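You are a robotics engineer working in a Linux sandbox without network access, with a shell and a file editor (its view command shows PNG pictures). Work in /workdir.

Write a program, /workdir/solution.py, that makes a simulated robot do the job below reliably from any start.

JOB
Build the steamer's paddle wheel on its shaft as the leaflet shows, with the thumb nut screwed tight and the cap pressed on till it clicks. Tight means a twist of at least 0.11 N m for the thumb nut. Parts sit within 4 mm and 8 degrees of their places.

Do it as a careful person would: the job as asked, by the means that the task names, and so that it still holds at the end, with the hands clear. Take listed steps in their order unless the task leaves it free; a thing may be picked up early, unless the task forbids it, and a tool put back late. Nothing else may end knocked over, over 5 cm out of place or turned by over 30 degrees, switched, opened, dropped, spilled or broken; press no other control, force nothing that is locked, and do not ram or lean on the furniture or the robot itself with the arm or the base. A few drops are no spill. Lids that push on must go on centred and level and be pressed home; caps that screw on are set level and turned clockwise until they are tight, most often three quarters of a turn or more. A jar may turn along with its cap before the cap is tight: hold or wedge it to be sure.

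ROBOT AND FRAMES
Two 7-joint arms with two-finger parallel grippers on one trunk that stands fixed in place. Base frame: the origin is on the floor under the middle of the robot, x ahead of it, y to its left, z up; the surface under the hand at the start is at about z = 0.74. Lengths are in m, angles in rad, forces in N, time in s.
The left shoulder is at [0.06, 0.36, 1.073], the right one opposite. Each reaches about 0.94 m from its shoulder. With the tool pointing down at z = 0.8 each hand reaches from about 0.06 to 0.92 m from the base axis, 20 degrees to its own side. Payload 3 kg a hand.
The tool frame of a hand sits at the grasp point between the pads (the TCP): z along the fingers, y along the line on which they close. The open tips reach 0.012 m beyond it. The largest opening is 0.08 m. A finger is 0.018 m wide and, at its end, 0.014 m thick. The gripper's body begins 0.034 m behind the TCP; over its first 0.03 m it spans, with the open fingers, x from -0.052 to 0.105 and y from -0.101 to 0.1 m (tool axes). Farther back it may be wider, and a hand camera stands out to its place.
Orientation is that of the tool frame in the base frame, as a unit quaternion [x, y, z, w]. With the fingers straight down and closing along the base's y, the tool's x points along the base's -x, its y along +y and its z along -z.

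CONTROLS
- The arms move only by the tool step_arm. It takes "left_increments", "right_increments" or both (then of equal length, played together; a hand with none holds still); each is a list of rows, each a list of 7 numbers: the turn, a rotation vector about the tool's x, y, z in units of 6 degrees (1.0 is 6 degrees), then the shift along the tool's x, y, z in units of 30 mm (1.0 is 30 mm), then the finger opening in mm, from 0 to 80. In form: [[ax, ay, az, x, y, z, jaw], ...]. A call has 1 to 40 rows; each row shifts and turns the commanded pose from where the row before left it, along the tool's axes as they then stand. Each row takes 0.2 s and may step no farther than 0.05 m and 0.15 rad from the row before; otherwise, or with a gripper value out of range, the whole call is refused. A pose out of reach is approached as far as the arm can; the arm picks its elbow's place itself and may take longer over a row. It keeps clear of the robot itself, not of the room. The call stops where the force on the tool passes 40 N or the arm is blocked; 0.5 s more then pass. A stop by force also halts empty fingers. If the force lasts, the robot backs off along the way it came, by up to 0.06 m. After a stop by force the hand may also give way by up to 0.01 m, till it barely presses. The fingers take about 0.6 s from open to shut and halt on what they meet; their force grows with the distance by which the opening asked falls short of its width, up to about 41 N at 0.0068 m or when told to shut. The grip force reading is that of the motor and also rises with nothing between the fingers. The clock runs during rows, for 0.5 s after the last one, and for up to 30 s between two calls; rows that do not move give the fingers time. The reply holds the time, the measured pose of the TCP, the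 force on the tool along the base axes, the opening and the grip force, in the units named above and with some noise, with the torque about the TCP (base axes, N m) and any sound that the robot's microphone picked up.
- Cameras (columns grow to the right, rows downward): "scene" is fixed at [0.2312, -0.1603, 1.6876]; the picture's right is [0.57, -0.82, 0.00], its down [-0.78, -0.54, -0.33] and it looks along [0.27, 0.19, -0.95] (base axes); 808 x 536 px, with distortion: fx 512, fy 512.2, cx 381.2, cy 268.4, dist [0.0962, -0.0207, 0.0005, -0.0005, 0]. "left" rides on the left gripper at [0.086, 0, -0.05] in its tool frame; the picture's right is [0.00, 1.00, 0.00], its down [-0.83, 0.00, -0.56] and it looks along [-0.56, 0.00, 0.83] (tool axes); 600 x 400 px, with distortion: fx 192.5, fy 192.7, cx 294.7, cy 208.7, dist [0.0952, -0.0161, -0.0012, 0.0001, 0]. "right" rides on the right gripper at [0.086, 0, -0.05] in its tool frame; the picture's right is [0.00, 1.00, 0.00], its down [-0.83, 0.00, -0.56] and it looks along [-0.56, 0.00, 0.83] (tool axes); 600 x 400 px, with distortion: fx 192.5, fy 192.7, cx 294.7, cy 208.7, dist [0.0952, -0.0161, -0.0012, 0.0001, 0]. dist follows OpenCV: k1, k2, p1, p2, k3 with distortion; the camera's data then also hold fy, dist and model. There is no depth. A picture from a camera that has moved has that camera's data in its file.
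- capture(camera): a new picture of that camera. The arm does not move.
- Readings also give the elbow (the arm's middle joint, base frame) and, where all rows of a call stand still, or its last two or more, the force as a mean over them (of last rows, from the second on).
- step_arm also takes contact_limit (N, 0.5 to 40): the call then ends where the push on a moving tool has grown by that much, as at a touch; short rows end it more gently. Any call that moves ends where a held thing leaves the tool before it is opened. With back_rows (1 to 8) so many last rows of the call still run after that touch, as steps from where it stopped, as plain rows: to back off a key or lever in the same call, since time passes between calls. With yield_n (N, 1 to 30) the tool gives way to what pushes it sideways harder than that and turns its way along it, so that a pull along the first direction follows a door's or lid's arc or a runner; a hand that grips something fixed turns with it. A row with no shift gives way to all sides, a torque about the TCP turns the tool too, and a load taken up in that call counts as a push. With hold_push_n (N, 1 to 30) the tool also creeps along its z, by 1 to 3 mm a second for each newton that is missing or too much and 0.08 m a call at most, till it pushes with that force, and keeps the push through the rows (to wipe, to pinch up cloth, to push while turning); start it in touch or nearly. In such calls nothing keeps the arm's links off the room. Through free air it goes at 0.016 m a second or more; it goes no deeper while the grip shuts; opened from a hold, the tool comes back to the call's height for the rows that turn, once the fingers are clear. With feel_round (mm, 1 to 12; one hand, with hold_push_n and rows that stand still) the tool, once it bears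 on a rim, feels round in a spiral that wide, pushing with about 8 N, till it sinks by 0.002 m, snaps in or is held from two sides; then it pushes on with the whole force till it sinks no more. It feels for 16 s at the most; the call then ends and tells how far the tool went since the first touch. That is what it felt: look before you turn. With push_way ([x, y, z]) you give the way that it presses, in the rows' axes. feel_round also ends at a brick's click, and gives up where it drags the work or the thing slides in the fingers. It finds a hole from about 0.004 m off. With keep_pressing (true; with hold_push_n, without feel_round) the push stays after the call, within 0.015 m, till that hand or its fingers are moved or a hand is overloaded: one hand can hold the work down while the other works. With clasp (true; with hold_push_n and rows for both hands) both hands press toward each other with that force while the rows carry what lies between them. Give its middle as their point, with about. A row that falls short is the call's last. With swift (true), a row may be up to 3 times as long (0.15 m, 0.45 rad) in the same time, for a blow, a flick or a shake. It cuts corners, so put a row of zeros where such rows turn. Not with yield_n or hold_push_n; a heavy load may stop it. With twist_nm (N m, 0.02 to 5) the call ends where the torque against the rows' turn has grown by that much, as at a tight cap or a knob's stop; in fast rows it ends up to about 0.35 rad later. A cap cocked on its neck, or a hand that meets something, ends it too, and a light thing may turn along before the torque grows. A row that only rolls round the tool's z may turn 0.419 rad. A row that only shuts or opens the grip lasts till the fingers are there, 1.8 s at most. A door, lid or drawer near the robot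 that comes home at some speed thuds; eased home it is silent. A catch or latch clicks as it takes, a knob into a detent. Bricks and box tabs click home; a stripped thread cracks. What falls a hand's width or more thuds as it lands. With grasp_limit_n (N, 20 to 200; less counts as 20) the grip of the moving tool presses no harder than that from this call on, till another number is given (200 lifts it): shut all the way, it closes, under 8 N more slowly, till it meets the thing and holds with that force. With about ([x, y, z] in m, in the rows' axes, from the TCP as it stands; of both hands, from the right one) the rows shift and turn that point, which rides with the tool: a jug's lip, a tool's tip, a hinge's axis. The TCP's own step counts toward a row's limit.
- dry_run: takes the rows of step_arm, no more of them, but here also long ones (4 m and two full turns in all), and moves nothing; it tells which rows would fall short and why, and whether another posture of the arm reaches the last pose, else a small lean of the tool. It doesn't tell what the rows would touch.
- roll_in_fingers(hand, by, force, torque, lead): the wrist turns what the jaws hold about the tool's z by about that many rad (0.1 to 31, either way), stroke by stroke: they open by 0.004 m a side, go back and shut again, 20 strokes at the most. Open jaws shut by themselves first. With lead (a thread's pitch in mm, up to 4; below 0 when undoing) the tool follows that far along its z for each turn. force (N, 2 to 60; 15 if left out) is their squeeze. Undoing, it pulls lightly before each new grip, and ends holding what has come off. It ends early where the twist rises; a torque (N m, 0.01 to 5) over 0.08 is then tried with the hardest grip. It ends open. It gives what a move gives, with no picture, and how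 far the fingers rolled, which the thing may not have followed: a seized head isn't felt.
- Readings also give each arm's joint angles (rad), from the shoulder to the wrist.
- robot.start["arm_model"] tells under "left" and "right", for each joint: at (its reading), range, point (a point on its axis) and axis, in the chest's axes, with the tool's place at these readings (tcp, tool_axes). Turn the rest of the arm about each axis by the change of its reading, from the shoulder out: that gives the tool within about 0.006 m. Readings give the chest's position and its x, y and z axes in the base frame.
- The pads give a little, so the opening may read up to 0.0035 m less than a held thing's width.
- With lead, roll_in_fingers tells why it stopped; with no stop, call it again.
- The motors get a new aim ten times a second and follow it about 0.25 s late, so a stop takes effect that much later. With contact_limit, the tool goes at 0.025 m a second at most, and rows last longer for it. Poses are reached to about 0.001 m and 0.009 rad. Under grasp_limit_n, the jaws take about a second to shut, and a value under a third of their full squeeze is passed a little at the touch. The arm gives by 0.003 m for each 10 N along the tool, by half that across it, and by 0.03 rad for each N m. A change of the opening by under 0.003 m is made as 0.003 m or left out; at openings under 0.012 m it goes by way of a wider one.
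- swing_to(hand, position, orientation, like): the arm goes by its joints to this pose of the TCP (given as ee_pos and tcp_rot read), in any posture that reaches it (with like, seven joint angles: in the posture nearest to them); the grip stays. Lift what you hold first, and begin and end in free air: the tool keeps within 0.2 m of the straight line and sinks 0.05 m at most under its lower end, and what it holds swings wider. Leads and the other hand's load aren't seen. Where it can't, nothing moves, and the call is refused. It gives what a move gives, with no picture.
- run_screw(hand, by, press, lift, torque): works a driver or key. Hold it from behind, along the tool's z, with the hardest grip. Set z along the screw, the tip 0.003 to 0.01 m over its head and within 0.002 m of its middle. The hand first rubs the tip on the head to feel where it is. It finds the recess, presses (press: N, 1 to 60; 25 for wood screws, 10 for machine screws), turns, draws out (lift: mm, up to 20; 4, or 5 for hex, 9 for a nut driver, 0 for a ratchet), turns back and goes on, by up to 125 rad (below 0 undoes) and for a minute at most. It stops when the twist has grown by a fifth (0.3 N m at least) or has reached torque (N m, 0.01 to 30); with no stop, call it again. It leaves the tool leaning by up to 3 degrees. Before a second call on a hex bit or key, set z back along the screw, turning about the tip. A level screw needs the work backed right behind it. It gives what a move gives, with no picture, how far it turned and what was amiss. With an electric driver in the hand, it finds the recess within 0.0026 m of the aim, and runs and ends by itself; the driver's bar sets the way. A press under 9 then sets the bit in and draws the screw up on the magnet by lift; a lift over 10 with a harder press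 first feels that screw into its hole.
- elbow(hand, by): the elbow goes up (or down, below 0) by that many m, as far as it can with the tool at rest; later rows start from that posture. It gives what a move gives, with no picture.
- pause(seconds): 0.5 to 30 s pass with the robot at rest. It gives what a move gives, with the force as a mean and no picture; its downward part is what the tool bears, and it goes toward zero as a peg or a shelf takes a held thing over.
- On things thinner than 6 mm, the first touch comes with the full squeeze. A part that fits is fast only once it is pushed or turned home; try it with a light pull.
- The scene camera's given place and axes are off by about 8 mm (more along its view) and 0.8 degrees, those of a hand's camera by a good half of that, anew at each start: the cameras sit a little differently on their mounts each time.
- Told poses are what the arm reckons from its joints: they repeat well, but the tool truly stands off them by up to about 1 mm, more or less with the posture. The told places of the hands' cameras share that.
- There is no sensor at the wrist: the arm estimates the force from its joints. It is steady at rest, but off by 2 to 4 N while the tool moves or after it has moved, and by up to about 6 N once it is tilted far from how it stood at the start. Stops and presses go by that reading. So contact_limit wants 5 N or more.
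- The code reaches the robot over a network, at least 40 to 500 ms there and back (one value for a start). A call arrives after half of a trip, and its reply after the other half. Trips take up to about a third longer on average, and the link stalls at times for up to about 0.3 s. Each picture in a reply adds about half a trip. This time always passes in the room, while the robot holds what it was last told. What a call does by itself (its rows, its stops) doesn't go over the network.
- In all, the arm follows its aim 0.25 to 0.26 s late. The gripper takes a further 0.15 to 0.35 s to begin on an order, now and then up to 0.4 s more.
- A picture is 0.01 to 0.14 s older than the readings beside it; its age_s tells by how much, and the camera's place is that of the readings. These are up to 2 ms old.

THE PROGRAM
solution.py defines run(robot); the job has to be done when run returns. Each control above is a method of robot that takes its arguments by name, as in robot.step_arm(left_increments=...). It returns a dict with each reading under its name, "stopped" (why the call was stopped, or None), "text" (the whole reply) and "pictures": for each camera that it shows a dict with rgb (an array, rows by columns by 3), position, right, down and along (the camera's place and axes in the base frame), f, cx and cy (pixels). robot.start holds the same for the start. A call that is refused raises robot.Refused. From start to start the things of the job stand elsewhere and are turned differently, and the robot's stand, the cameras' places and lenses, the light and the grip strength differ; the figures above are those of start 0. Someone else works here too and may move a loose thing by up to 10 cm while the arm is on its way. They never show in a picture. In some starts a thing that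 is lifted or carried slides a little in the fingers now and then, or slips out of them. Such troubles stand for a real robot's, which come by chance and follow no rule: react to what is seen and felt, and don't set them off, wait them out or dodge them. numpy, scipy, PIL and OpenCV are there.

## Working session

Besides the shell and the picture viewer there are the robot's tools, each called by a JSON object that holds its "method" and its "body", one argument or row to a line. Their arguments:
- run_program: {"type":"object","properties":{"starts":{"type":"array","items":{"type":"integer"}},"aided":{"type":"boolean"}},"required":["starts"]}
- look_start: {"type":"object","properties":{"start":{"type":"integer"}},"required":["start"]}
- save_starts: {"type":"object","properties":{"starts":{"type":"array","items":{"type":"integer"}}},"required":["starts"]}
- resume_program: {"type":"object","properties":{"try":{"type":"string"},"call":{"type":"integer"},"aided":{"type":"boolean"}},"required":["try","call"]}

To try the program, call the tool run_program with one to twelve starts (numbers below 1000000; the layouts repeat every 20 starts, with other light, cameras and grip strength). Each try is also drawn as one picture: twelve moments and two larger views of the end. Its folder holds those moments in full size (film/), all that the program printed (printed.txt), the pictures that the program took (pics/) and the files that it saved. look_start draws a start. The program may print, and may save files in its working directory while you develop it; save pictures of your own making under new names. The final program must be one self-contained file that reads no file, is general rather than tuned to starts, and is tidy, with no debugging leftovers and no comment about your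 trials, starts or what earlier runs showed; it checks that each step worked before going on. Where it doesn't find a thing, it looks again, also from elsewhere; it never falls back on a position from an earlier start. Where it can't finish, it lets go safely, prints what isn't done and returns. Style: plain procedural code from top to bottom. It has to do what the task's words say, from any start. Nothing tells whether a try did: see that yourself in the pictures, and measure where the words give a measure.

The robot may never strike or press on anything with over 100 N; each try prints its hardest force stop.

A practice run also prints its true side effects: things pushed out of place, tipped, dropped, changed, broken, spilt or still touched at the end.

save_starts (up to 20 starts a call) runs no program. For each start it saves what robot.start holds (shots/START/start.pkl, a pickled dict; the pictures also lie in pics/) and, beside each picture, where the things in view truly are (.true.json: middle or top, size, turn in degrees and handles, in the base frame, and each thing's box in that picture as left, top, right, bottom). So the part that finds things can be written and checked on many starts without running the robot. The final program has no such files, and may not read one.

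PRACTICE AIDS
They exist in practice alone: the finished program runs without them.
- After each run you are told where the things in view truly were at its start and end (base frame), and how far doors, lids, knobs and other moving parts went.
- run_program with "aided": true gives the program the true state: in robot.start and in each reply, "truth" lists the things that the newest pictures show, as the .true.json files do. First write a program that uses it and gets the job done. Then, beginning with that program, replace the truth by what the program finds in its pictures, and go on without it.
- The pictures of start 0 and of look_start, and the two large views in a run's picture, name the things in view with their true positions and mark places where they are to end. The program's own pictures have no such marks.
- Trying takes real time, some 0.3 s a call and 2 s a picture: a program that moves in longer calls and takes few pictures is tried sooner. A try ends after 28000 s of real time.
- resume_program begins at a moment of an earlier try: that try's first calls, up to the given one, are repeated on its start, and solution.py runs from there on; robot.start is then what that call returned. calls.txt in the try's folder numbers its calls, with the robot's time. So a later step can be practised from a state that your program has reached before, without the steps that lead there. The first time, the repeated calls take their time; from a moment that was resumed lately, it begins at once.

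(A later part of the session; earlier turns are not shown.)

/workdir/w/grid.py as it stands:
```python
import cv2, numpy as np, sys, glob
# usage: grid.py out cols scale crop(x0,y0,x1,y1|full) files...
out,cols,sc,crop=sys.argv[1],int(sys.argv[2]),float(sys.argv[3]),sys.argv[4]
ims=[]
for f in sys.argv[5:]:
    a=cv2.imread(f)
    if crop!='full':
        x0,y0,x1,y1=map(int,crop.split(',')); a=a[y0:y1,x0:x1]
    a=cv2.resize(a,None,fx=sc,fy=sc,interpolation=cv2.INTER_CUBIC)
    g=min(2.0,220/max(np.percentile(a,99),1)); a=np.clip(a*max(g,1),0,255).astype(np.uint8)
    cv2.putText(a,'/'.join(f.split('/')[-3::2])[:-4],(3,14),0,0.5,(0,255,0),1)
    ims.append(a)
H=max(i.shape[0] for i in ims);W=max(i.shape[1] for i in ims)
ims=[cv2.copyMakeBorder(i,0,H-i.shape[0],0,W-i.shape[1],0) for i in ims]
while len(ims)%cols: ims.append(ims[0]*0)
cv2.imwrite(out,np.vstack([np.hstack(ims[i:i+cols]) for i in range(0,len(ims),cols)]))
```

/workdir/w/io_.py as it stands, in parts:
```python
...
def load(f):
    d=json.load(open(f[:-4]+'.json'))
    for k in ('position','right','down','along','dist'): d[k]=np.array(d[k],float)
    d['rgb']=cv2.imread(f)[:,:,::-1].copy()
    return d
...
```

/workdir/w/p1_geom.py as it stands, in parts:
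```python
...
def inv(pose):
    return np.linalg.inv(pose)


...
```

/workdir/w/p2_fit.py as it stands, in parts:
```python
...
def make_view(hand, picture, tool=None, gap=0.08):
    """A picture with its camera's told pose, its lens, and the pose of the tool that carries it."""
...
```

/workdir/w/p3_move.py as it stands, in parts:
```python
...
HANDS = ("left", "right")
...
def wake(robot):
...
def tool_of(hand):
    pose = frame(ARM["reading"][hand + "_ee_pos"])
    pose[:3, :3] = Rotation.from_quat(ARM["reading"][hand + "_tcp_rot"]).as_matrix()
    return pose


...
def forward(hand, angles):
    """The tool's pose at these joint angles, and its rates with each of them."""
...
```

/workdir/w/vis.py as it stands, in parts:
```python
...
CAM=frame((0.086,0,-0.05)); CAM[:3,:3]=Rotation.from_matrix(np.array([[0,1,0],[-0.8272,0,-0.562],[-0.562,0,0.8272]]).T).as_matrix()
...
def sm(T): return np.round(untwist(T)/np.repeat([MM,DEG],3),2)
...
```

```bash
cd /workdir; cat w/p3_move.py; cat w/vis.py; cat w/main_probe.py; cat w/io_.py
```

```text
# ---------------------------------------------------------------- the arms

ARM = {}
HANDS = ("left", "right")
SIDE = {"left": 1, "right": -1}


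class Unfinished(Exception):
    """A step of the job cannot be done."""


def wake(robot):
    start = robot.start
    chest = frame(start["chest position"])
    ARM.update(robot=robot, reading=start)
    for hand in HANDS:
        model = start["arm_model"][hand]
        rest = frame(model["tcp"])
        rest[:3, :3] = Rotation.from_matrix(np.array(model["tool_axes"]).T).as_matrix()
        ARM[hand] = {"aim": tool_of(hand), "jaw": 80.0, "rest": chest @ rest, "at": np.array(model["at"]),
                     "range": np.array(model["range"]), "axis": unit(np.array(model["axis"])),
                     "point": apply(chest, model["point"]),
                     "eye": inv(tool_of(hand)) @ make_view(hand, start["pictures"][hand])["told"]}


def tool_of(hand):
    pose = frame(ARM["reading"][hand + "_ee_pos"])
    pose[:3, :3] = Rotation.from_quat(ARM["reading"][hand + "_tcp_rot"]).as_matrix()
    return pose


def gap_of(hand):
    return ARM["reading"][hand + "_finger_gap"]


def pointing(p, yaw, lean=0.0):
    """A tool pose, fingers down, facing along yaw with the camera behind; lean lowers the camera's side."""
    return frame(p, yaw) @ twist([0, 0, 0, 0, np.pi - lean, 0])


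def forward(hand, angles):
    """The tool's pose at these joint angles, and its rates with each of them."""
    arm = ARM[hand]
    turns = Rotation.from_rotvec(arm["axis"] * (angles - arm["at"])[:, None]).as_matrix()
    pose, link, axes, points = np.eye(4), np.eye(4), [], []
    for turn, axis, point in zip(turns, arm["axis"], arm["point"]):
        axes.append(pose[:3, :3] @ axis)
        points.append(apply(pose, point))
        link[:3, :3], link[:3, 3] = turn, point - turn @ point
        pose = pose @ link
    pose = pose @ arm["rest"]
    return pose, np.vstack([np.cross(axes, pose[:3, 3] - points).T, np.array(axes).T])


def posture(hand, goal):
    """Joint angles that reach the goal with the elbow up and well within their ranges, or None."""
    arm = ARM[hand]
    low, high = arm["range"].T
    offset = goal[:3, 3] - arm["point"][0]
    angles = np.array([np.arctan2(offset[1], offset[0]) * arm["axis"][0, 2], 0.3, 0, 1.9, 0, 0.9, 0])
    pose, rates = forward(hand, angles)
    roll = untwist(inv(pose) @ frame() @ np.block([[goal[:3, :3], pose[:3, 3:]], [np.zeros(3), 1]]))[5]
    angles[6] = roll * np.sign(rates[3:, 6] @ pose[:3, 2])
    moving = [0, 1, 3, 4, 5, 6]
    for _ in range(40):
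        pose, rates = forward(hand, angles)
        miss = np.r_[goal[:3, 3] - pose[:3, 3], Rotation.from_matrix(goal[:3, :3] @ pose[:3, :3].T).as_rotvec()]
        if np.abs(miss).max() < 5e-4:
            middle = (low[6] + high[6]) / 2
            angles[6] = middle + wrap(angles[6] - middle)
            roomy = (angles > low + 0.15).all() and (angles < high - 0.15).all()
            return angles if roomy and angles[3] > 0.75 and angles[5] > 0.2 else None
        rates = rates[:, moving]
        change = rates.T @ np.linalg.solve(rates @ rates.T + 1e-4 * np.eye(6), miss)
        angles[moving] += change / max(1, np.abs(change).max() / 0.4)
    return None


def strain(angles):
    """How awkward a posture is: stretched, or with the wrist nearly straight or rolled far."""
    return (max(0, 1.3 - angles[3]) * 3) ** 2 + (max(0, 0.55 - angles[5]) * 4) ** 2 + 0.3 * angles[4] ** 2


def call(control, hand, **options):
    """Runs one of the robot's own routines; the hand's aim is afterwards where it stands."""
    ARM["reading"] = reply = getattr(ARM["robot"], control)(hand=hand, **options)
    ARM[hand]["aim"] = tool_of(hand)
    return reply


def glide(hand, goal=None, jaw=None, pace=0.035, rest=0, **options):
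    """Moves the tool along a straight line. Returns why it was stopped, or None."""
    arm = ARM[hand]
    start = arm["aim"]
    goal = start if goal is None else goal
    arm["jaw"] = arm["jaw"] if jaw is None else float(jaw)
    turn, shift = untwist(inv(start) @ goal)[3:], goal[:3, 3] - start[:3, 3]
    count = min(40 - rest, int(max(np.linalg.norm(shift) / pace, np.linalg.norm(turn) / 0.12)) + 1)
    rows = []
    for n in range(count):
        axes = start[:3, :3] @ Rotation.from_rotvec(turn * n / count).as_matrix()
        rows.append([*(turn / count / (6 * DEG)), *(axes.T @ shift / count / 0.03), arm["jaw"]])
    rows = [[float(x) for x in row] for row in rows] + [[0] * 6 + [arm["jaw"]]] * rest
    ARM["reading"] = reply = ARM["robot"].step_arm(**{hand + "_increments": rows}, **options)
    miss = untwist(inv(goal) @ tool_of(hand))
    lost = reply["stopped"] or "hold_push_n" in options or np.abs(miss / np.repeat([3 * MM, 2 * DEG], 3)).max() > 1
    arm["aim"] = tool_of(hand) if lost else goal @ twist(miss * 0.5)
    return reply["stopped"]


def swing(hand, goal):
    """Goes through free air by the joints, into the elbow-up posture."""
    angles = posture(hand, goal)
    if angles is None:
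        raise Unfinished(f"the {hand} hand cannot reach {np.round(goal[:3, 3], 3)}")
    call("swing_to", hand, position=goal[:3, 3].tolist(), like=angles.tolist(),
         orientation=Rotation.from_matrix(goal[:3, :3]).as_quat().tolist())


def look(hand):
    picture = ARM["robot"].capture(camera=hand)["pictures"][hand]
    view = make_view(hand, picture, gap=gap_of(hand))
    view["tool"] = view["told"] @ inv(ARM[hand]["eye"])
    return view


def viewpoint(hand, target, distance, yaw, lean):
    """The tool pose from which the hand's camera has the target in the middle of its picture."""
    pose = pointing((0, 0, 0), yaw, lean)
    eye = pose @ ARM[hand]["eye"]
    pose[:3, 3] = np.asarray(target) - distance * eye[:3, 2] - eye[:3, 3]
    return pose
import sys,os; sys.path.insert(0,'/workdir/w')
exec(open('/workdir/w/p1_geom.py').read()); exec(open('/workdir/w/p2_fit.py').read())
from io_ import load
SHAPES={}
D=dict(r_in=30.3,r_out=67,sw=6.3,s0=39.7,s1=56.3,slw=2.8,ph=6,bh=5,ob=57.7,obw=2,ib=29.5,ibw=1.7,tw=2.8,hub=12.5,hole=5.2,bz=0,
       base=45,bt=10,sh=10,sht=22,sq=5,sqt=117,th=4,top=157,
       pw=17,pt=2.5,tl=8,tabh=6,ch=1,chz=1.5)
def rim(D):
    s=[drum(D['hub'],0,18)]
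    for k in range(8):
        a=k*np.pi/4; b=a+np.pi/8; t=np.tan(np.pi/8)
        s+=[box(D['r_in'],D['s0'],-D['sw'],D['sw'],0,D['ph'],a),box(D['s1'],D['r_out'],-D['sw'],D['sw'],0,D['ph'],a),
            box(D['r_in'],D['r_out'],D['slw'],D['sw'],0,D['ph'],a),box(D['r_in'],D['r_out'],-D['sw'],-D['slw'],0,D['ph'],a),
            box(11,D['r_in']+1,-D['tw'],D['tw'],D['bz'],D['bh'],a),
            box(D['ob']-D['obw'],D['ob']+D['obw'],-D['ob']*t+2,D['ob']*t-2,D['bz'],D['bh'],b),
            box(D['ib']-D['ibw'],D['ib']+D['ibw'],-D['ib']*t+4,D['ib']*t-4,D['bz'],D['bh'],b)]
    h=D['hole']
    return shape(s,mouth(oblong(-h,h,-h,h),18),1.5)
def stand(D):
    q=D['sq']
    return shape([drum(D['base'],0,D['bt']),drum(D['sh'],D['bt'],D['sht']),box(-q,q,-q,q,D['sht'],D['sqt']),drum(D['th'],D['sqt'],D['top'])])
def paddle(D):
    w,t,l,h,c,cz=D['pw'],D['pt'],D['tl'],D['tabh'],D['ch'],D['chz']
    return shape([box(-w,w,-t,t,h,72-h),box(-l,l,-t,t,cz,72-cz),prism(oblong(-l,l,-t,t),72-cz,72,oblong(-l+c,l-c,-t+c,t-c)),
                  prism(oblong(-l+c,l-c,-t+c,t-c),0,cz,oblong(-l,l,-t,t))])
SHAPES['rim']=rim(D); SHAPES['stand']=stand(D); SHAPES['paddle']=paddle(D)
SHAPES['finger']=shape([box(-9,9,0,14,-8,12),prism(oblong(-11,11,0,27),-36,0,oblong(-9,9,0,16))],step=3)
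SHAPES['palm']=shape([box(-32,32,-102,102,-110,-34)],step=20)
CAM=frame((0.086,0,-0.05)); CAM[:3,:3]=Rotation.from_matrix(np.array([[0,1,0],[-0.8272,0,-0.562],[-0.562,0,0.8272]]).T).as_matrix()
def lv(f,gap=0.08):
    hand=f.split('_')[-1][:-4]
    v=make_view(hand,load(f),None,gap); v['tool']=v['told']@inv(CAM); v['file']=f
    return v
def draw(v,things,blocks=(),sc=3,crop=None,apart=2.0,pad=15):
    e=visible_edges(v,things,blocks,apart=apart)
    im=v['rgb'][:,:,::-1]; g=min(2.5,220/np.percentile(im,99)); im=np.clip(im*max(g,1),0,255).astype(np.uint8)
    if crop is None:
        if len(e['uv']): crop=np.r_[np.maximum(e['uv'].min(0)-pad,0),e['uv'].max(0)+pad].astype(int)
        else: crop=(0,0,600,400)
    x0,y0,x1,y1=crop
    if sc>50: sc=sc/max(x1-x0,y1-y0)
    im=cv2.resize(im[y0:y1,x0:x1],None,fx=sc,fy=sc,interpolation=cv2.INTER_CUBIC)
    for u in e['uv']:
        cv2.circle(im,tuple(np.round(((u-[x0,y0]+0.5)*sc-0.5)*16).astype(int)),12,(0,255,0),-1,cv2.LINE_AA,4)
    cv2.putText(im,v.get('file','')[-14:-4],(3,14),0,0.5,(255,255,0),1)
    return im
def tile(ims,cols,out='/workdir/w/a.png'):
    H=max(i.shape[0] for i in ims);W=max(i.shape[1] for i in ims)
    ims=[cv2.copyMakeBorder(i,0,H-i.shape[0],0,W-i.shape[1],0) for i in ims]
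    while len(ims)%cols: ims.append(ims[0]*0)
    cv2.imwrite(out,np.vstack([np.hstack(ims[i:i+cols]) for i in range(0,len(ims),cols)]))
def show(t): 
    u=untwist(t['pose']); return f"{t['kind']} {np.round(u[:3]*1000,2)} yaw {yaw_of(t['pose'])/DEG:.2f} tilt {tilt_of(t['pose'])/DEG:.2f} match {t['match']:.2f} n {t['seen']:.0f} doubt {np.round(t['doubt']/np.repeat([MM,DEG],3),2)}"
def sm(T): return np.round(untwist(T)/np.repeat([MM,DEG],3),2)
np.set_printoptions(suppress=True,linewidth=200)
def fitdims(V,T,kind,maker,keys,D,blocks=(),reach=2.0,its=3,refit=None,apart=2.0):
    for it in range(its):
        m0=SHAPES[kind]=maker(D); tree0=cKDTree(np.c_[m0['point'],m0['n1']*1e-2,m0['n2']*1e-2])
        if refit: refit()
        disp=[]
        for k in keys:
            m1=maker(dict(D,**{k:D[k]+0.02}))
            j=cKDTree(np.c_[m1['point'],m1['n1']*1e-2,m1['n2']*1e-2]).query(tree0.data)[1]
            d=(m1['point'][j]-m0['point']); d-=m0['along']*(d*m0['along']).sum(1,keepdims=True)
            d[np.linalg.norm(d,axis=1)>1e-4]=0
            disp.append(d/0.02)
        tp=cKDTree(m0['point']); A=[];b=[];W=[]
        for vi,v in enumerate(V):
            TT=T[vi] if isinstance(T[0],list) else T
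            e=visible_edges(v,TT,blocks,apart=apart)
            if not len(e['uv']): continue
            tg,c,side=find_edges(v,e,reach)
            for n,t in enumerate(TT):
                s=e['owner']==n
                if t['kind']!=kind or not s.any(): continue
                j=tp.query(e['point'][s])[1]; M=inv(camera_of(v))@placed(t,v)
                miss=((tg-e['uv'])*e['normal']).sum(1)[s]-v['bias']*side[s]
                A.append(np.stack([((project(v,apply(M,e['point'][s]+d[j]*0.01))-e['uv'][s])*e['normal'][s]).sum(1)/0.01 for d in disp],1))
                b.append(miss); W.append(e['length'][s]*np.clip((c[s]-2)/8,0,1))
        A=np.vstack(A);b=np.concatenate(b);W=np.concatenate(W); x=np.zeros(len(keys))
        for _ in range(8):
            w=W/(1+((b-A@x)/0.5)**2); H=A.T@(A*w[:,None])+np.eye(len(keys))*4
            x=np.linalg.solve(H,A.T@(w*b))
        for k,d in zip(keys,x): D[k]=round(float(D[k]+d),2)
        print({k:D[k] for k in keys},'mad',np.median(np.abs(b[W>0.5])).round(3))
    SHAPES[kind]=maker(D)

import time
look0=look
def look(h):
    v=look0(h); print('eye',np.round(untwist(inv(tool_of(h))@v['told'])*1000,1)); return v
def run(robot):
    wake(robot)
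    P=np.array([t['centre'] for t in robot.start['truth'] if t['name']=='paddle board'])
    def sw(h,g):
        t=time.time(); t0=ARM['reading']['time_s']
        try: swing(h,g)
        except Exception as e: print('EXC',e); return
        print(h,np.round(untwist(inv(g)@tool_of(h))/np.repeat([MM,DEG],3),1),np.round(np.array(ARM['reading'][h+'_joint angles'])-posture(h,g),2),ARM['reading']['stopped'],round(ARM['reading']['time_s']-t0,1),round(time.time()-t,1))
    order=HANDS if tool_of('left')[1,3]<0.1 else HANDS[::-1]
    for h in order:
        sw(h,viewpoint(h,(0.60,0.05+0.2*SIDE[h],0.749),0.38,0,-22*DEG)); look(h)
    c=P.mean(0) if len(P)==8 else (P.min(0)+P.max(0))/2
    for y in (0.0,0.12):
        sw('right',viewpoint('right',(c[0],c[1]+y,0.749),0.28,0,-22*DEG)); look('right')
    sw('right',pointing((0.38,-0.42,1.05),0))
    for y in (0.42,0.24):
        sw('left',viewpoint('left',(c[0],c[1]+y,0.749),0.28,0,-22*DEG)); look('left')
import cv2, json, numpy as np
def load(f):
    d=json.load(open(f[:-4]+'.json'))
    for k in ('position','right','down','along','dist'): d[k]=np.array(d[k],float)
    d['rgb']=cv2.imread(f)[:,:,::-1].copy()
    return d
def proj(d,P):
    R=np.array([d['right'],d['down'],d['along']]); Q=(P-d['position'])@R.T
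    K=np.array([[d['f'],0,d['cx']],[0,d['fy'],d['cy']],[0,0,1]])
    return cv2.projectPoints(Q.reshape(-1,3),np.zeros(3),np.zeros(3),K,d['dist'])[0].reshape(P.shape[:-1]+(2,))
def rect(d,c,u,v,half,res):
    g=np.arange(-half,half,res); a,b=np.meshgrid(g,g)
    P=np.array(c)+a[...,None]*np.array(u)+b[...,None]*np.array(v)
    m=proj(d,P).astype(np.float32)
    return cv2.remap(d['rgb'],m[...,0],m[...,1],cv2.INTER_CUBIC)
```

View /workdir/start0/pics/000_scene.png

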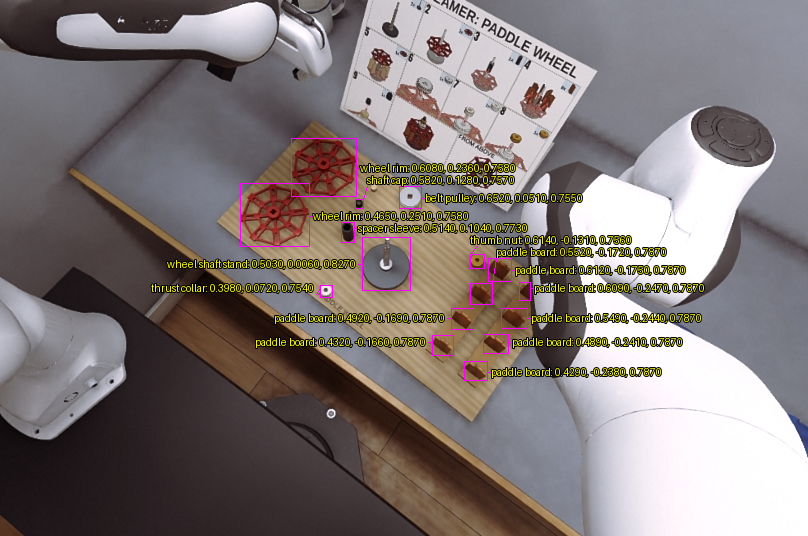

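```bash
cd /workdir; ls shots/0 shots/0/pics; cat shots/0/pics/000_scene.true.json | head -c 1500; echo; python3 - <<'E'
import json,glob,numpy as np
for s in range(20):
    T={}
    for f in glob.glob(f'shots/{s}/pics/*.true.json'):
        d=json.load(open(f))
        d=d if isinstance(d,list) else d.get('things',d)
        for t in d:
            T[(t['name'],tuple(t['centre']))]=t
    o=[]
    for n,a in (('wheel shaft stand','S'),('wheel rim','R'),('spacer sleeve','sl'),('belt pulley','pu'),('thrust collar','co'),('thumb nut','nu'),('shaft cap','ca')):
        for k in T:
            if k[0]==n: o.append(f"{a}({k[1][0]*1000:.0f},{k[1][1]*1000:.0f})")
    P=np.array([k[1] for k in T if k[0]=='paddle board'])
    print(s,' '.join(o),'P',len(P),np.round(P.mean(0)[:2]*1000) if len(P) else '')
E
```

```text
shots/0:
pics
start.pkl

shots/0/pics:
000_left.json
000_left.png
000_left.true.json
000_right.json
000_right.png
000_right.true.json
000_scene.json
000_scene.png
000_scene.true.json
{"time_s": 0.0, "things": [{"name": "wheel shaft stand", "centre": [0.503, 0.006, 0.827], "size": [0.09, 0.09, 0.157], "yaw": -46.0, "tilt": 0, "foot_top_z": [0.749, 0.906], "box": [362, 237, 410, 290]}, {"name": "wheel rim", "centre": [0.465, 0.251, 0.758], "size": [0.134, 0.134, 0.018], "yaw": -93.0, "tilt": 0, "foot_top_z": [0.749, 0.767], "box": [240, 183, 309, 246]}, {"name": "wheel rim", "centre": [0.608, 0.236, 0.758], "size": [0.134, 0.134, 0.018], "yaw": -83.0, "tilt": 0, "foot_top_z": [0.749, 0.767], "box": [291, 138, 356, 196]}, {"name": "spacer sleeve", "centre": [0.514, 0.104, 0.773], "size": [0.022, 0.022, 0.048], "yaw": 153.0, "tilt": 0, "foot_top_z": [0.749, 0.797], "box": [341, 222, 354, 242]}, {"name": "paddle board", "centre": [0.432, -0.166, 0.787], "size": [0.034, 0.005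, 0.072], "yaw": -93.0, "tilt": 0, "foot_top_z": [0.751, 0.823], "box": [432, 335, 453, 355]}, {"name": "paddle board", "centre": [0.492, -0.169, 0.787], "size": [0.034, 0.005, 0.072], "yaw": -93.0, "tilt": 0, "foot_top_z": [0.751, 0.823], "box": [451, 308, 473, 329]}, {"name": "paddle board", "centre": [0.552, -0.172, 0.787], "size": [0.034, 0.005, 0.072], "yaw": -93.0, "tilt": 0, "foot_top_z": [0.751, 0.823], "box": [470, 283, 492, 304]}, {"name": "paddle board", "centre": [0.612, -0.175, 0.787], "size": [0.034, 0.005, 0.072], "yaw": -93.0, "tilt": 0, "foot_top_z": [0.751, 0.823], "box": [488, 258, 511, 281]}, {"name": "paddle board", "centre": [0.429, -0.238, 0.787], "size": [0.034, 0.00
0 S(503,6) R(465,251) R(608,236) sl(514,104) pu(652,51) co(398,72) nu(614,-131) ca(582,128) P 8 [ 520. -207.]
1 S(634,162) R(472,377) R(640,369) sl(472,252) pu(487,92) co(642,246) nu(464,157) ca(524,160) P 8 [599. -95.]
2 S(455,-45) R(379,130) R(569,177) sl(379,-166) pu(345,-105) co(547,-144) nu(608,-43) ca(426,-165) P 8 [ 456. -259.]
3 S(569,-21) R(547,192) R(701,197) sl(708,-92) pu(739,55) co(751,-71) nu(652,-26) ca(503,73) P 8 [ 625. -262.]
4 S(743,-43) R(553,188) R(735,171) sl(542,-133) pu(503,63) co(641,43) nu(593,29) ca(751,-267) P 8 [ 624. -268.]
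5 S(612,141) R(416,377) R(625,312) sl(401,169) pu(395,50) co(404,211) nu(662,-12) ca(441,147) P 8 [525. -62.]
6 S(638,85) R(602,252) R(763,216) sl(773,100) pu(785,-75) co(730,-91) nu(548,-6) ca(623,-12) P 8 [ 651. -206.]
7 S(462,2) R(503,247) R(647,239) sl(571,68) pu(557,12) co(625,-90) nu(507,-95) ca(475,153) P 8 [ 580. -207.]
8 S(524,157) R(495,398) R(684,391) sl(654,99) pu(752,126) co(664,215) nu(502,263) ca(551,28) P 8 [634. -57.]
9 S(501,9) R(497,231) R(706,237) sl(526,110) pu(619,51) co(498,-89) nu(599,-32) ca(672,-62) P 8 [ 620. -230.]
10 S(707,-40) R(623,214) R(766,192) sl(776,-144) pu(562,3) co(680,82) nu(553,69) ca(672,-156) P 8 [ 657. -246.]
11 S(507,0) R(437,179) R(641,234) sl(692,-65) pu(654,29) co(668,96) nu(599,-46) ca(712,41) P 8 [ 575. -212.]
12 S(638,55) R(432,93) R(462,270) sl(655,-24) pu(391,-24) co(400,-127) nu(655,141) ca(547,-37) P 8 [ 525. -162.]
13 S(647,-5) R(553,219) R(728,210) sl(721,24) pu(510,-36) co(750,72) nu(725,-66) ca(514,-180) P 8 [ 653. -230.]
14 S(579,117) R(519,290) R(663,276) sl(671,74) pu(456,87) co(571,-16) nu(477,173) ca(446,-144) P 8 [ 576. -167.]
15 S(602,49) R(499,307) R(667,320) sl(708,114) pu(448,128) co(472,61) nu(506,140) ca(700,-132) P 8 [ 570. -148.]
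16 S(670,75) R(589,304) R(733,294) sl(595,94) pu(569,166) co(794,3) nu(703,-4) ca(795,-64) P 8 [ 662. -151.]
17 S(528,-17) R(441,242) R(585,233) sl(652,129) pu(429,-60) co(618,60) nu(645,-64) ca(653,19) P 8 [ 518. -213.]
18 S(655,-96) R(535,179) R(679,186) sl(536,-28) pu(752,61) co(688,21) nu(519,-80) ca(596,-190) P 8 [ 658. -265.]
19 S(619,115) R(514,347) R(658,335) sl(644,229) pu(494,150) co(709,182) nu(573,25) ca(486,35) P 8 [ 580. -109.]
```

```bash
cd /workdir; ls runs/004_start0 runs/004_start0/pics runs/007_start3/pics runs/008_start21/pics; cat runs/008_start21/printed.txt; cat w/t3.py
```

```text
runs/004_start0:
calls.txt
film
film.png
pics
printed.txt
solution.py

runs/004_start0/pics:
000_left.json
000_left.png
000_right.json
000_right.png
000_scene.json
000_scene.png
003_left.json
003_left.png
006_left.json
006_left.png
008_left.json
008_left.png
010_left.json
010_left.png
014_left.json
014_left.png
017_left.json
017_left.png
019_left.json
019_left.png
021_left.json
021_left.png
025_left.json
025_left.png
027_left.json
027_left.png
031_right.json
031_right.png
033_right.json
033_right.png
036_right.json
036_right.png
038_right.json
038_right.png

runs/007_start3/pics:
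000_left.json
000_left.png
000_right.json
000_right.png
000_scene.json
000_scene.png
003_left.json
003_left.png
006_left.json
006_left.png
008_left.json
008_left.png
011_left.json
011_left.png
013_left.json
013_left.png
016_left.json
016_left.png
018_left.json
018_left.png
021_left.json
021_left.png
026_left.json
026_left.png
028_left.json
028_left.png
030_left.json
030_left.png
033_left.json
033_left.png
035_left.json
035_left.png
038_left.json
038_left.png
040_left.json
040_left.png
045_left.json
045_left.png
047_left.json
047_left.png
053_left.json
053_left.png
055_left.json
055_left.png
060_left.json
060_left.png
062_left.json
062_left.png
064_left.json
064_left.png
070_right.json
070_right.png
072_right.json
072_right.png
074_right.json
074_right.png
077_right.json
077_right.png
079_right.json
079_right.png
082_right.json
082_right.png
084_right.json
084_right.png
088_right.json
088_right.png
091_right.json
091_right.png
094_right.json
094_right.png

runs/008_start21/pics:
000_left.json
000_left.png
000_right.json
000_right.png
000_scene.json
000_scene.png
002_right.json
002_right.png
004_left.json
004_left.png
007_right.json
007_right.png
009_right.json
009_right.png
013_left.json
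013_left.png
015_left.json
015_left.png
right [ 0.2 -0.3  0.2 -0.2 -0.1 -0.2] [-0.   -0.    0.    0.01  0.   -0.01 -0.01] None 1.3 1.6
eye [ 8.5000e+01  4.0000e-01 -5.0400e+01 -4.6790e+02 -4.6800e+02  1.5183e+03]
left [-0.3 -0.1 -0.3 -0.5  0.   0. ] [ 0.  0. -0. -0. -0.  0.  0.] None 2.3 2.6
eye [ 8.6900e+01 -8.0000e-01 -4.9500e+01 -4.6620e+02 -4.7050e+02  1.5185e+03]
right [ 0.1  0.1 -0.7 -0.1  0.  -0.1] [-0.03  0.    0.04  0.   -0.01 -0.    0.01] None 1.5 1.7
eye [ 8.5100e+01  4.0000e-01 -4.9300e+01 -4.6880e+02 -4.6750e+02  1.5179e+03]
right [ 0.4 -0.1 -0.   0.2  0.   0. ] [-0.03  0.    0.05  0.   -0.03 -0.    0.02] None 1.8 1.9
eye [ 8.4600e+01  5.0000e-01 -5.0000e+01 -4.6940e+02 -4.6620e+02  1.5191e+03]
right [ 0.4 -0.1  0.  -0.2 -0.1 -0.1] [ 0.   -0.   -0.01  0.   -0.   -0.   -0.  ] None 3.5 3.7
left [ 0.1  0.3  0.3 -0.   0.3  0.1] [ 0.    0.    0.   -0.   -0.    0.01 -0.  ] None 1.3 2.4
eye [ 8.6700e+01 -1.1000e+00 -4.9900e+01 -4.6990e+02 -4.6920e+02  1.5185e+03]
left [-0.4  1.3 -0.6 -0.   0.1  0.1] [ 0.    0.   -0.01 -0.    0.    0.   -0.  ] None 2.5 2.2
eye [ 8.6600e+01 -9.0000e-01 -4.9500e+01 -4.6840e+02 -4.6820e+02  1.5192e+03]
from vis import *
import time,glob,pickle
F=sorted(glob.glob('runs/007_start3/pics/*_right.png'))[1:]
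V=[lv(f) for f in F][:7]
RACK=shape([box(-20,20,-120,120,0,8)],step=20)
T=[item('paddle',frame((x,y,.7506),-90*DEG),(1,1,0,0.3,0.3,2)) for y in (-.226,-.298) for x in (.535,.595,.655,.715)]
B=[(RACK,frame((.625,y,.7486-0.0016),-90*DEG)) for y in (-.226,-.298)]
best=None
import itertools
# coarse mount by grid
def score():
    s=0
    for v in V[:5]:
        e=visible_edges(v,T[:2]+T[4:6],B,apart=0); tg,c,sd=find_edges(v,e,1.5); s+=np.mean(c/(c+10))
    return s
R=[]
for d in itertools.product((-4,-2,0,2,4),(-4,-2,0,2,4),(-6,-3,0,3,6)):
    MOUNT['right']=inv(CAM)@twist(np.r_[np.array(d)*MM,0,0,0])@CAM; R.append((score(),d))
R.sort(); print(R[-3:]); MOUNT['right']=inv(CAM)@twist(np.r_[np.array(R[-1][1])*MM,0,0,0])@CAM
fit(V,T,B,reaches=(4,3,2.5,1.5,1.5),mount=(3,0.5))
def rep():
    print(sm(CAM@MOUNT['right']@inv(CAM)))
    for x in T: print(show(x))
    for v in V: print(sm(v['slack']),round(v['bias'],2))
def refit(): fit(V,T,B,reaches=(1.5,),mount=(1.5,0.5))
fitdims(V,T,'paddle',paddle,'pw pt tl tabh ch chz'.split(),D,B,its=4,refit=refit,apart=1)
rep()
tile([draw(v,T,B,sc=4.5,crop=(240,130,440,320),apart=0) for v in [V[i] for i in (0,1,3,4)]],2)
```

```bash
cd /workdir; python3 w/grid.py w/a.png 2 1.5 full runs/008_start21/pics/0{02_right,04_left,07_right,09_right,13_left,15_left}.png; cat runs/008_start21/pics/002_right.json; python3 - <<'E'
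import pickle
d=pickle.load(open('shots/0/start.pkl','rb'))
print(d.keys()); print(d['text']); print(d['pictures']['left'].keys())
E
```

```text
{"position": [0.5199, -0.151, 1.1205], "right": [-0.0026, 1.0, 0.0044], "down": [0.9769, 0.0016, 0.2136], "along": [0.2136, 0.0048, -0.9769], "f": 192.5, "cx": 294.7, "cy": 208.7, "fy": 192.7, "dist": [0.0952, -0.0161, -0.0012, 0.0001, 0], "model": "radial", "age_s": 0.034}dict_keys(['stopped', 'text', 'time_s', 'left_ee_pos', 'left_tcp_rot', 'left_contact_force', 'left_ft_torque', 'left_finger_gap', 'left_gripper_force', 'left_joint angles', 'left_elbow', 'right_ee_pos', 'right_tcp_rot', 'right_contact_force', 'right_ft_torque', 'right_finger_gap', 'right_gripper_force', 'right_joint angles', 'right_elbow', 'chest position', 'chest axes', 'pictures', 'arm_model'])
time_s: 0.0
left_ee_pos: [0.5963, 0.2798, 1.0525]
left_tcp_rot: [0.0, 1.0, 0.0, 0.0]
left_contact_force: [0.0, 0.0, 0.0]
left_ft_torque: [0.0, 0.0, 0.0]
left_finger_gap: 0.08
left_gripper_force: 0.1
left_joint angles: [0.112, 0.002, 0.037, 2.115, 0.0, 1.025, 0.148]
left_elbow: [0.1422, 0.3482, 1.389]
right_ee_pos: [0.6212, -0.2651, 1.0197]
right_tcp_rot: [0.001, 1.0, 0.001, -0.001]
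right_contact_force: [0.0, 0.0, 0.0]
right_ft_torque: [0.0, 0.0, 0.0]
right_finger_gap: 0.08
right_gripper_force: 0.2
right_joint angles: [0.101, 0.117, 0.068, 2.059, -0.007, 0.967, 0.173]
right_elbow: [0.1769, -0.3429, 1.377]
chest position: [-0.0002, -0.0, 1.0729]
chest axes: [[1.0, 0.0, 0.0], [0.0, 1.0, 0.0], [0.0, 0.0, 1.0]]
dict_keys(['position', 'right', 'down', 'along', 'f', 'cx', 'cy', 'fy', 'dist', 'model', 'age_s', 'rgb'])
```

View /workdir/w/a.png

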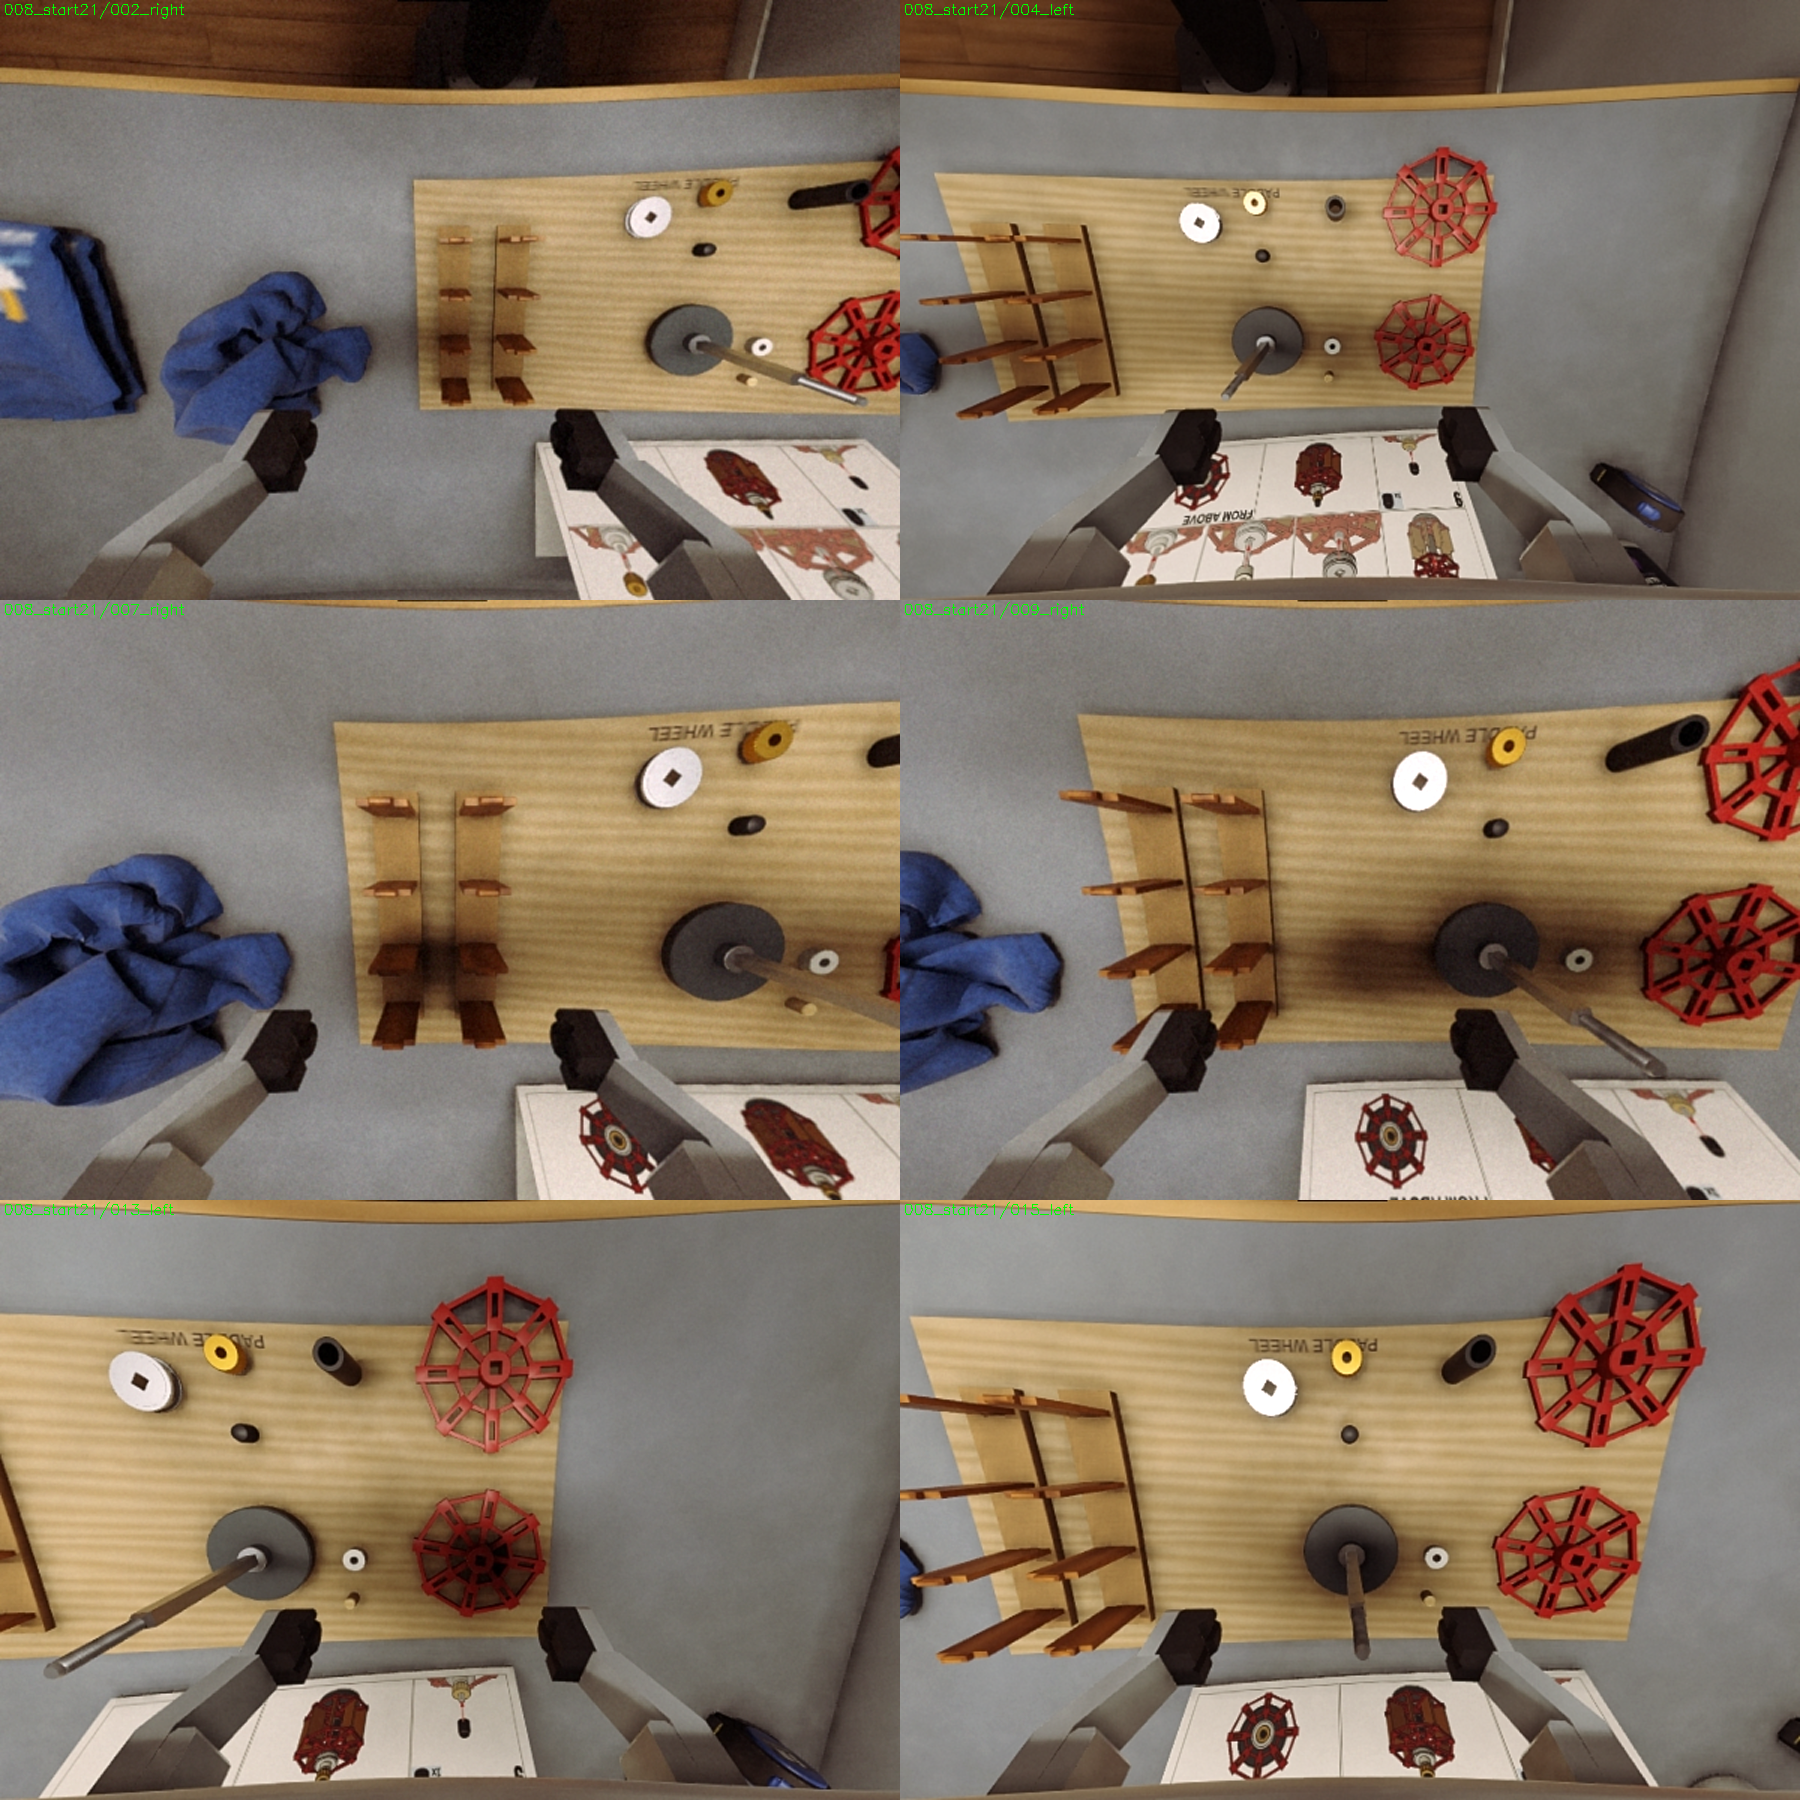

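```bash
cd /workdir; cat > w/t4.py <<'E'
from vis import *
import pickle
exec(open('w/p3_move.py').read())
class R: pass
for s in range(0,20,2):
    r=R(); r.start=pickle.load(open(f'shots/{s}/start.pkl','rb')); wake(r)
    o=[]
    for h in HANDS:
        v=make_view(h,r.start['pictures'][h]); t=v['told']@inv(CAM)
        fk=forward(h,np.array(r.start[h+'_joint angles']))[0]
        o.append(f"{np.round((t[:3,3]-tool_of(h)[:3,3])*1000,1)} {sm(inv(tool_of(h))@t)[3:]} fk {np.round((fk[:3,3]-tool_of(h)[:3,3])*1000,1)}")
    print(s,*o)
print(r.start['left_ee_pos'],r.start['left_tcp_rot'],r.start['pictures']['left']['position'])
print(r.start['arm_model']['left'])
E
python3 w/t4.py; cat runs/008_start22/printed.txt runs/008_start24/printed.txt; head -20 runs/008_start21/calls.txt
```

```text
0 [-0.6  0.9  0. ] [-0.06  0.   -0.02] fk [-0.4 -0.3  0.2] [-0.1 -0.7  0.1] [-0.07 -0.11 -0.07] fk [-0.2  0.3 -0.2]
2 [0.2 1.1 0.2] [-0.02 -0.03  0.01] fk [ 0.2 -0.2  0.8] [-0.8 -0.8 -0.3] [0.   0.03 0.03] fk [-0.3 -0.9 -0.4]
4 [ 1.3  0.  -0.7] [-0.01  0.04  0.04] fk [ 0.6 -0.1  0.8] [-0.9  0.2 -0.3] [ 0.03  0.02 -0.04] fk [ 0.1 -0.  -0.5]
6 [ 0.6  0.7 -0.9] [-0.01  0.    0.07] fk [ 0.6 -0.6  0.1] [-0.2 -0.8 -0.1] [ 0.01 -0.07  0.12] fk [-0.2  0.1 -0.4]
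8 [ 0.2 -1.2 -0.2] [-0.01 -0.04 -0.  ] fk [ 0.1  0.1 -0.4] [-0.5  1.1 -0.2] [-0.02 -0.05 -0.  ] fk [ 0.5 -0.5  0.5]
10 [-1.  -0.3  0.1] [-0.06 -0.05  0.01] fk [0.5 0.7 0.8] [ 0.6 -0.   0.4] [-0.04 -0.1   0.03] fk [-0.2  0.1  0.6]
12 [-1.   0.2  0.1] [-0.   -0.03 -0.04] fk [ 0.4 -0.6  0.2] [ 0.8  0.1 -0.2] [ 0.02  0.01 -0.13] fk [-0.2 -0.  -0.3]
14 [ 0.5 -0.8  0. ] [ 0.05 -0.07  0.05] fk [ 0.2 -0.3  0.6] [-0.6  0.9 -0. ] [ 0.05 -0.07 -0.  ] fk [-0.6  0.1  0.2]
16 [ 0.   1.  -0.2] [-0.01 -0.03  0.07] fk [0.5 0.1 0.8] [-0.1 -0.9 -0.4] [-0.07  0.02  0.09] fk [0.3 0.3 0.2]
18 [ 0.1  0.8 -0. ] [ 0.   -0.02 -0.02] fk [-0.2 -0.3  0.1] [-0.7 -0.6 -0.1] [0.01 0.03 0.02] fk [-0.6 -0.5 -0.4]
[0.6421, 0.1074, 1.0599] [0.0, 1.0, 0.001, -0.001] [0.5563 0.1081 1.11  ]
{'at': [0.33074, 0.27227, 0.08779, 1.73765, -0.02688, 1.13446, 0.42691], 'range': [[-2.86234, 2.86234], [-1.72788, 1.72788], [-2.86234, 2.86234], [0.10472, 3.03687], [-2.86234, 2.86234], [-0.57596, 3.12414], [-3.64774, 2.07694]], 'point': [[0.06, 0.36, 0.0], [0.06, 0.36, 0.0], [0.1403, 0.3324, 0.3044], [0.2129, 0.2999, 0.2823], [0.5622, 0.1435, 0.1941], [0.5622, 0.1435, 0.1941], [0.6422, 0.1073, 0.087]], 'axis': [[0.0, 0.0, -1.0], [0.3248, 0.9458, 0.0], [-0.2543, 0.0873, -0.9632], [0.4034, 0.9147, -0.0236], [-0.8246, 0.3745, 0.424], [0.4139, 0.9103, 0.0008], [0.001, -0.0013, 1.0]], 'slides': [False, False, False, False, False, False, False], 'tcp': [0.6421, 0.1074, -0.013], 'tool_axes': [[-1.0, -0.0002, 0.001], [-0.0002, 1.0, 0.0013], [-0.001, 0.0013, -1.0]]}
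left [ 0.1 -1.7  0.3 -0.1 -0.1 -0. ] [ 0.02 -0.   -0.02  0.    0.   -0.    0.  ] None 2.2 2.6
eye [  86.4    2.1  -49.7 -467.8 -469.5 1520.5]
right [-0.4 -0.8  0.2  0.1  0.1  0.1] [-0.03  0.    0.03 -0.   -0.01  0.    0.01] None 3.1 2.8
eye [ 8.6200e+01 -1.0000e+00 -4.9800e+01 -4.6930e+02 -4.6880e+02  1.5197e+03]
right [-0.3 -0.5 -0.3  0.1  0.1  0.1] [ 0.02  0.   -0.02 -0.   -0.    0.    0.  ] None 3.1 3.3
eye [ 8.5800e+01 -9.0000e-01 -5.0000e+01 -4.6860e+02 -4.6900e+02  1.5192e+03]
right [-0.1 -1.5 -0.3  0.1  0.1  0.1] [-0.1   0.    0.09 -0.   -0.01  0.    0.01] None 2.4 2.2
eye [ 8.5900e+01 -1.0000e+00 -4.9800e+01 -4.6940e+02 -4.6930e+02  1.5195e+03]
right [ 0.1  0.5  0.2 -0.3  0.  -0.1] [ 0.01  0.   -0.01 -0.   -0.    0.    0.  ] None 3.3 3.7
left [ 0.2  0.2 -0.2 -0.   0.1  0.1] [-0.09  0.    0.09 -0.   -0.01 -0.    0.  ] None 2.4 2.4
eye [ 8.660e+01  9.000e-01 -4.960e+01 -4.694e+02 -4.687e+02  1.519e+03]
left [-0.2  0.1  0.1 -0.1  0.1  0.1] [ 0.01  0.   -0.01 -0.    0.    0.   -0.  ] None 2.0 2.0
eye [ 8.6400e+01  1.4000e+00 -5.0000e+01 -4.6760e+02 -4.7030e+02  1.5188e+03]
right [ 0.2  1.2  0.2 -0.1 -0.1 -0. ] [ 0. -0. -0.  0.  0. -0. -0.] None 2.0 2.4
eye [ 8.6000e+01  2.0000e-01 -4.9800e+01 -4.6490e+02 -4.6860e+02  1.5203e+03]
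left [ 0.1  0.   0.2  0.2 -0.3  0. ] [-0.   -0.    0.    0.01  0.   -0.01 -0.  ] None 2.5 2.2
eye [ 8.5700e+01 -1.1000e+00 -5.0300e+01 -4.6730e+02 -4.6360e+02  1.5195e+03]
right [ 0.3  1.2 -0.  -0.  -0.1  0.1] [-0.  0.  0.  0. -0. -0.  0.] None 2.7 2.9
eye [ 8.5800e+01  6.0000e-01 -4.9900e+01 -4.6720e+02 -4.6740e+02  1.5178e+03]
right [ 0.5 -0.9 -0.3 -0.  -0.1  0.1] [-0.01 -0.    0.01  0.   -0.01 -0.    0.  ] None 2.6 2.4
eye [ 8.6000e+01  1.0000e+00 -4.9800e+01 -4.6710e+02 -4.6730e+02  1.5185e+03]
right [-0.3  0.2 -0.2  0.1 -0.1 -0.2] [ 0.01  0.   -0.01 -0.   -0.01 -0.    0.  ] None 4.4 4.5
left [-0.4 -0.3  0.3  0.   0.   0. ] [-0.01  0.    0.01  0.   -0.01 -0.    0.  ] None 1.5 2.6
eye [ 8.5900e+01 -5.0000e-01 -5.0200e+01 -4.6660e+02 -4.6670e+02  1.5199e+03]
left [ 0.1 -0.7  0.1 -0.1  0.   0.1] [-0.01  0.    0.02 -0.01 -0.02 -0.    0.01] None 2.5 2.4
eye [ 8.5700e+01  1.0000e-01 -5.0200e+01 -4.6640e+02 -4.6850e+02  1.5172e+03]
1 1.3 s swing_to
2 1.4 s capture
3 3.6 s swing_to
4 3.8 s capture
5 5.1 s swing_to
6 5.3 s capture
7 6.9 s swing_to
8 7.1 s capture
9 10.4 s swing_to
10 11.7 s swing_to
11 12.0 s capture
12 14.2 s swing_to
13 14.4 s capture
```

```bash
cd /workdir; python3 w/grid.py w/a.png 4 0.8 full runs/007_start3/pics/0{26,28,30,33,35,38,40,45,47,53,55,60,62,64}_left.png runs/007_start3/pics/0{84,88,91,94}_right.png
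```

```text
(no output)
```

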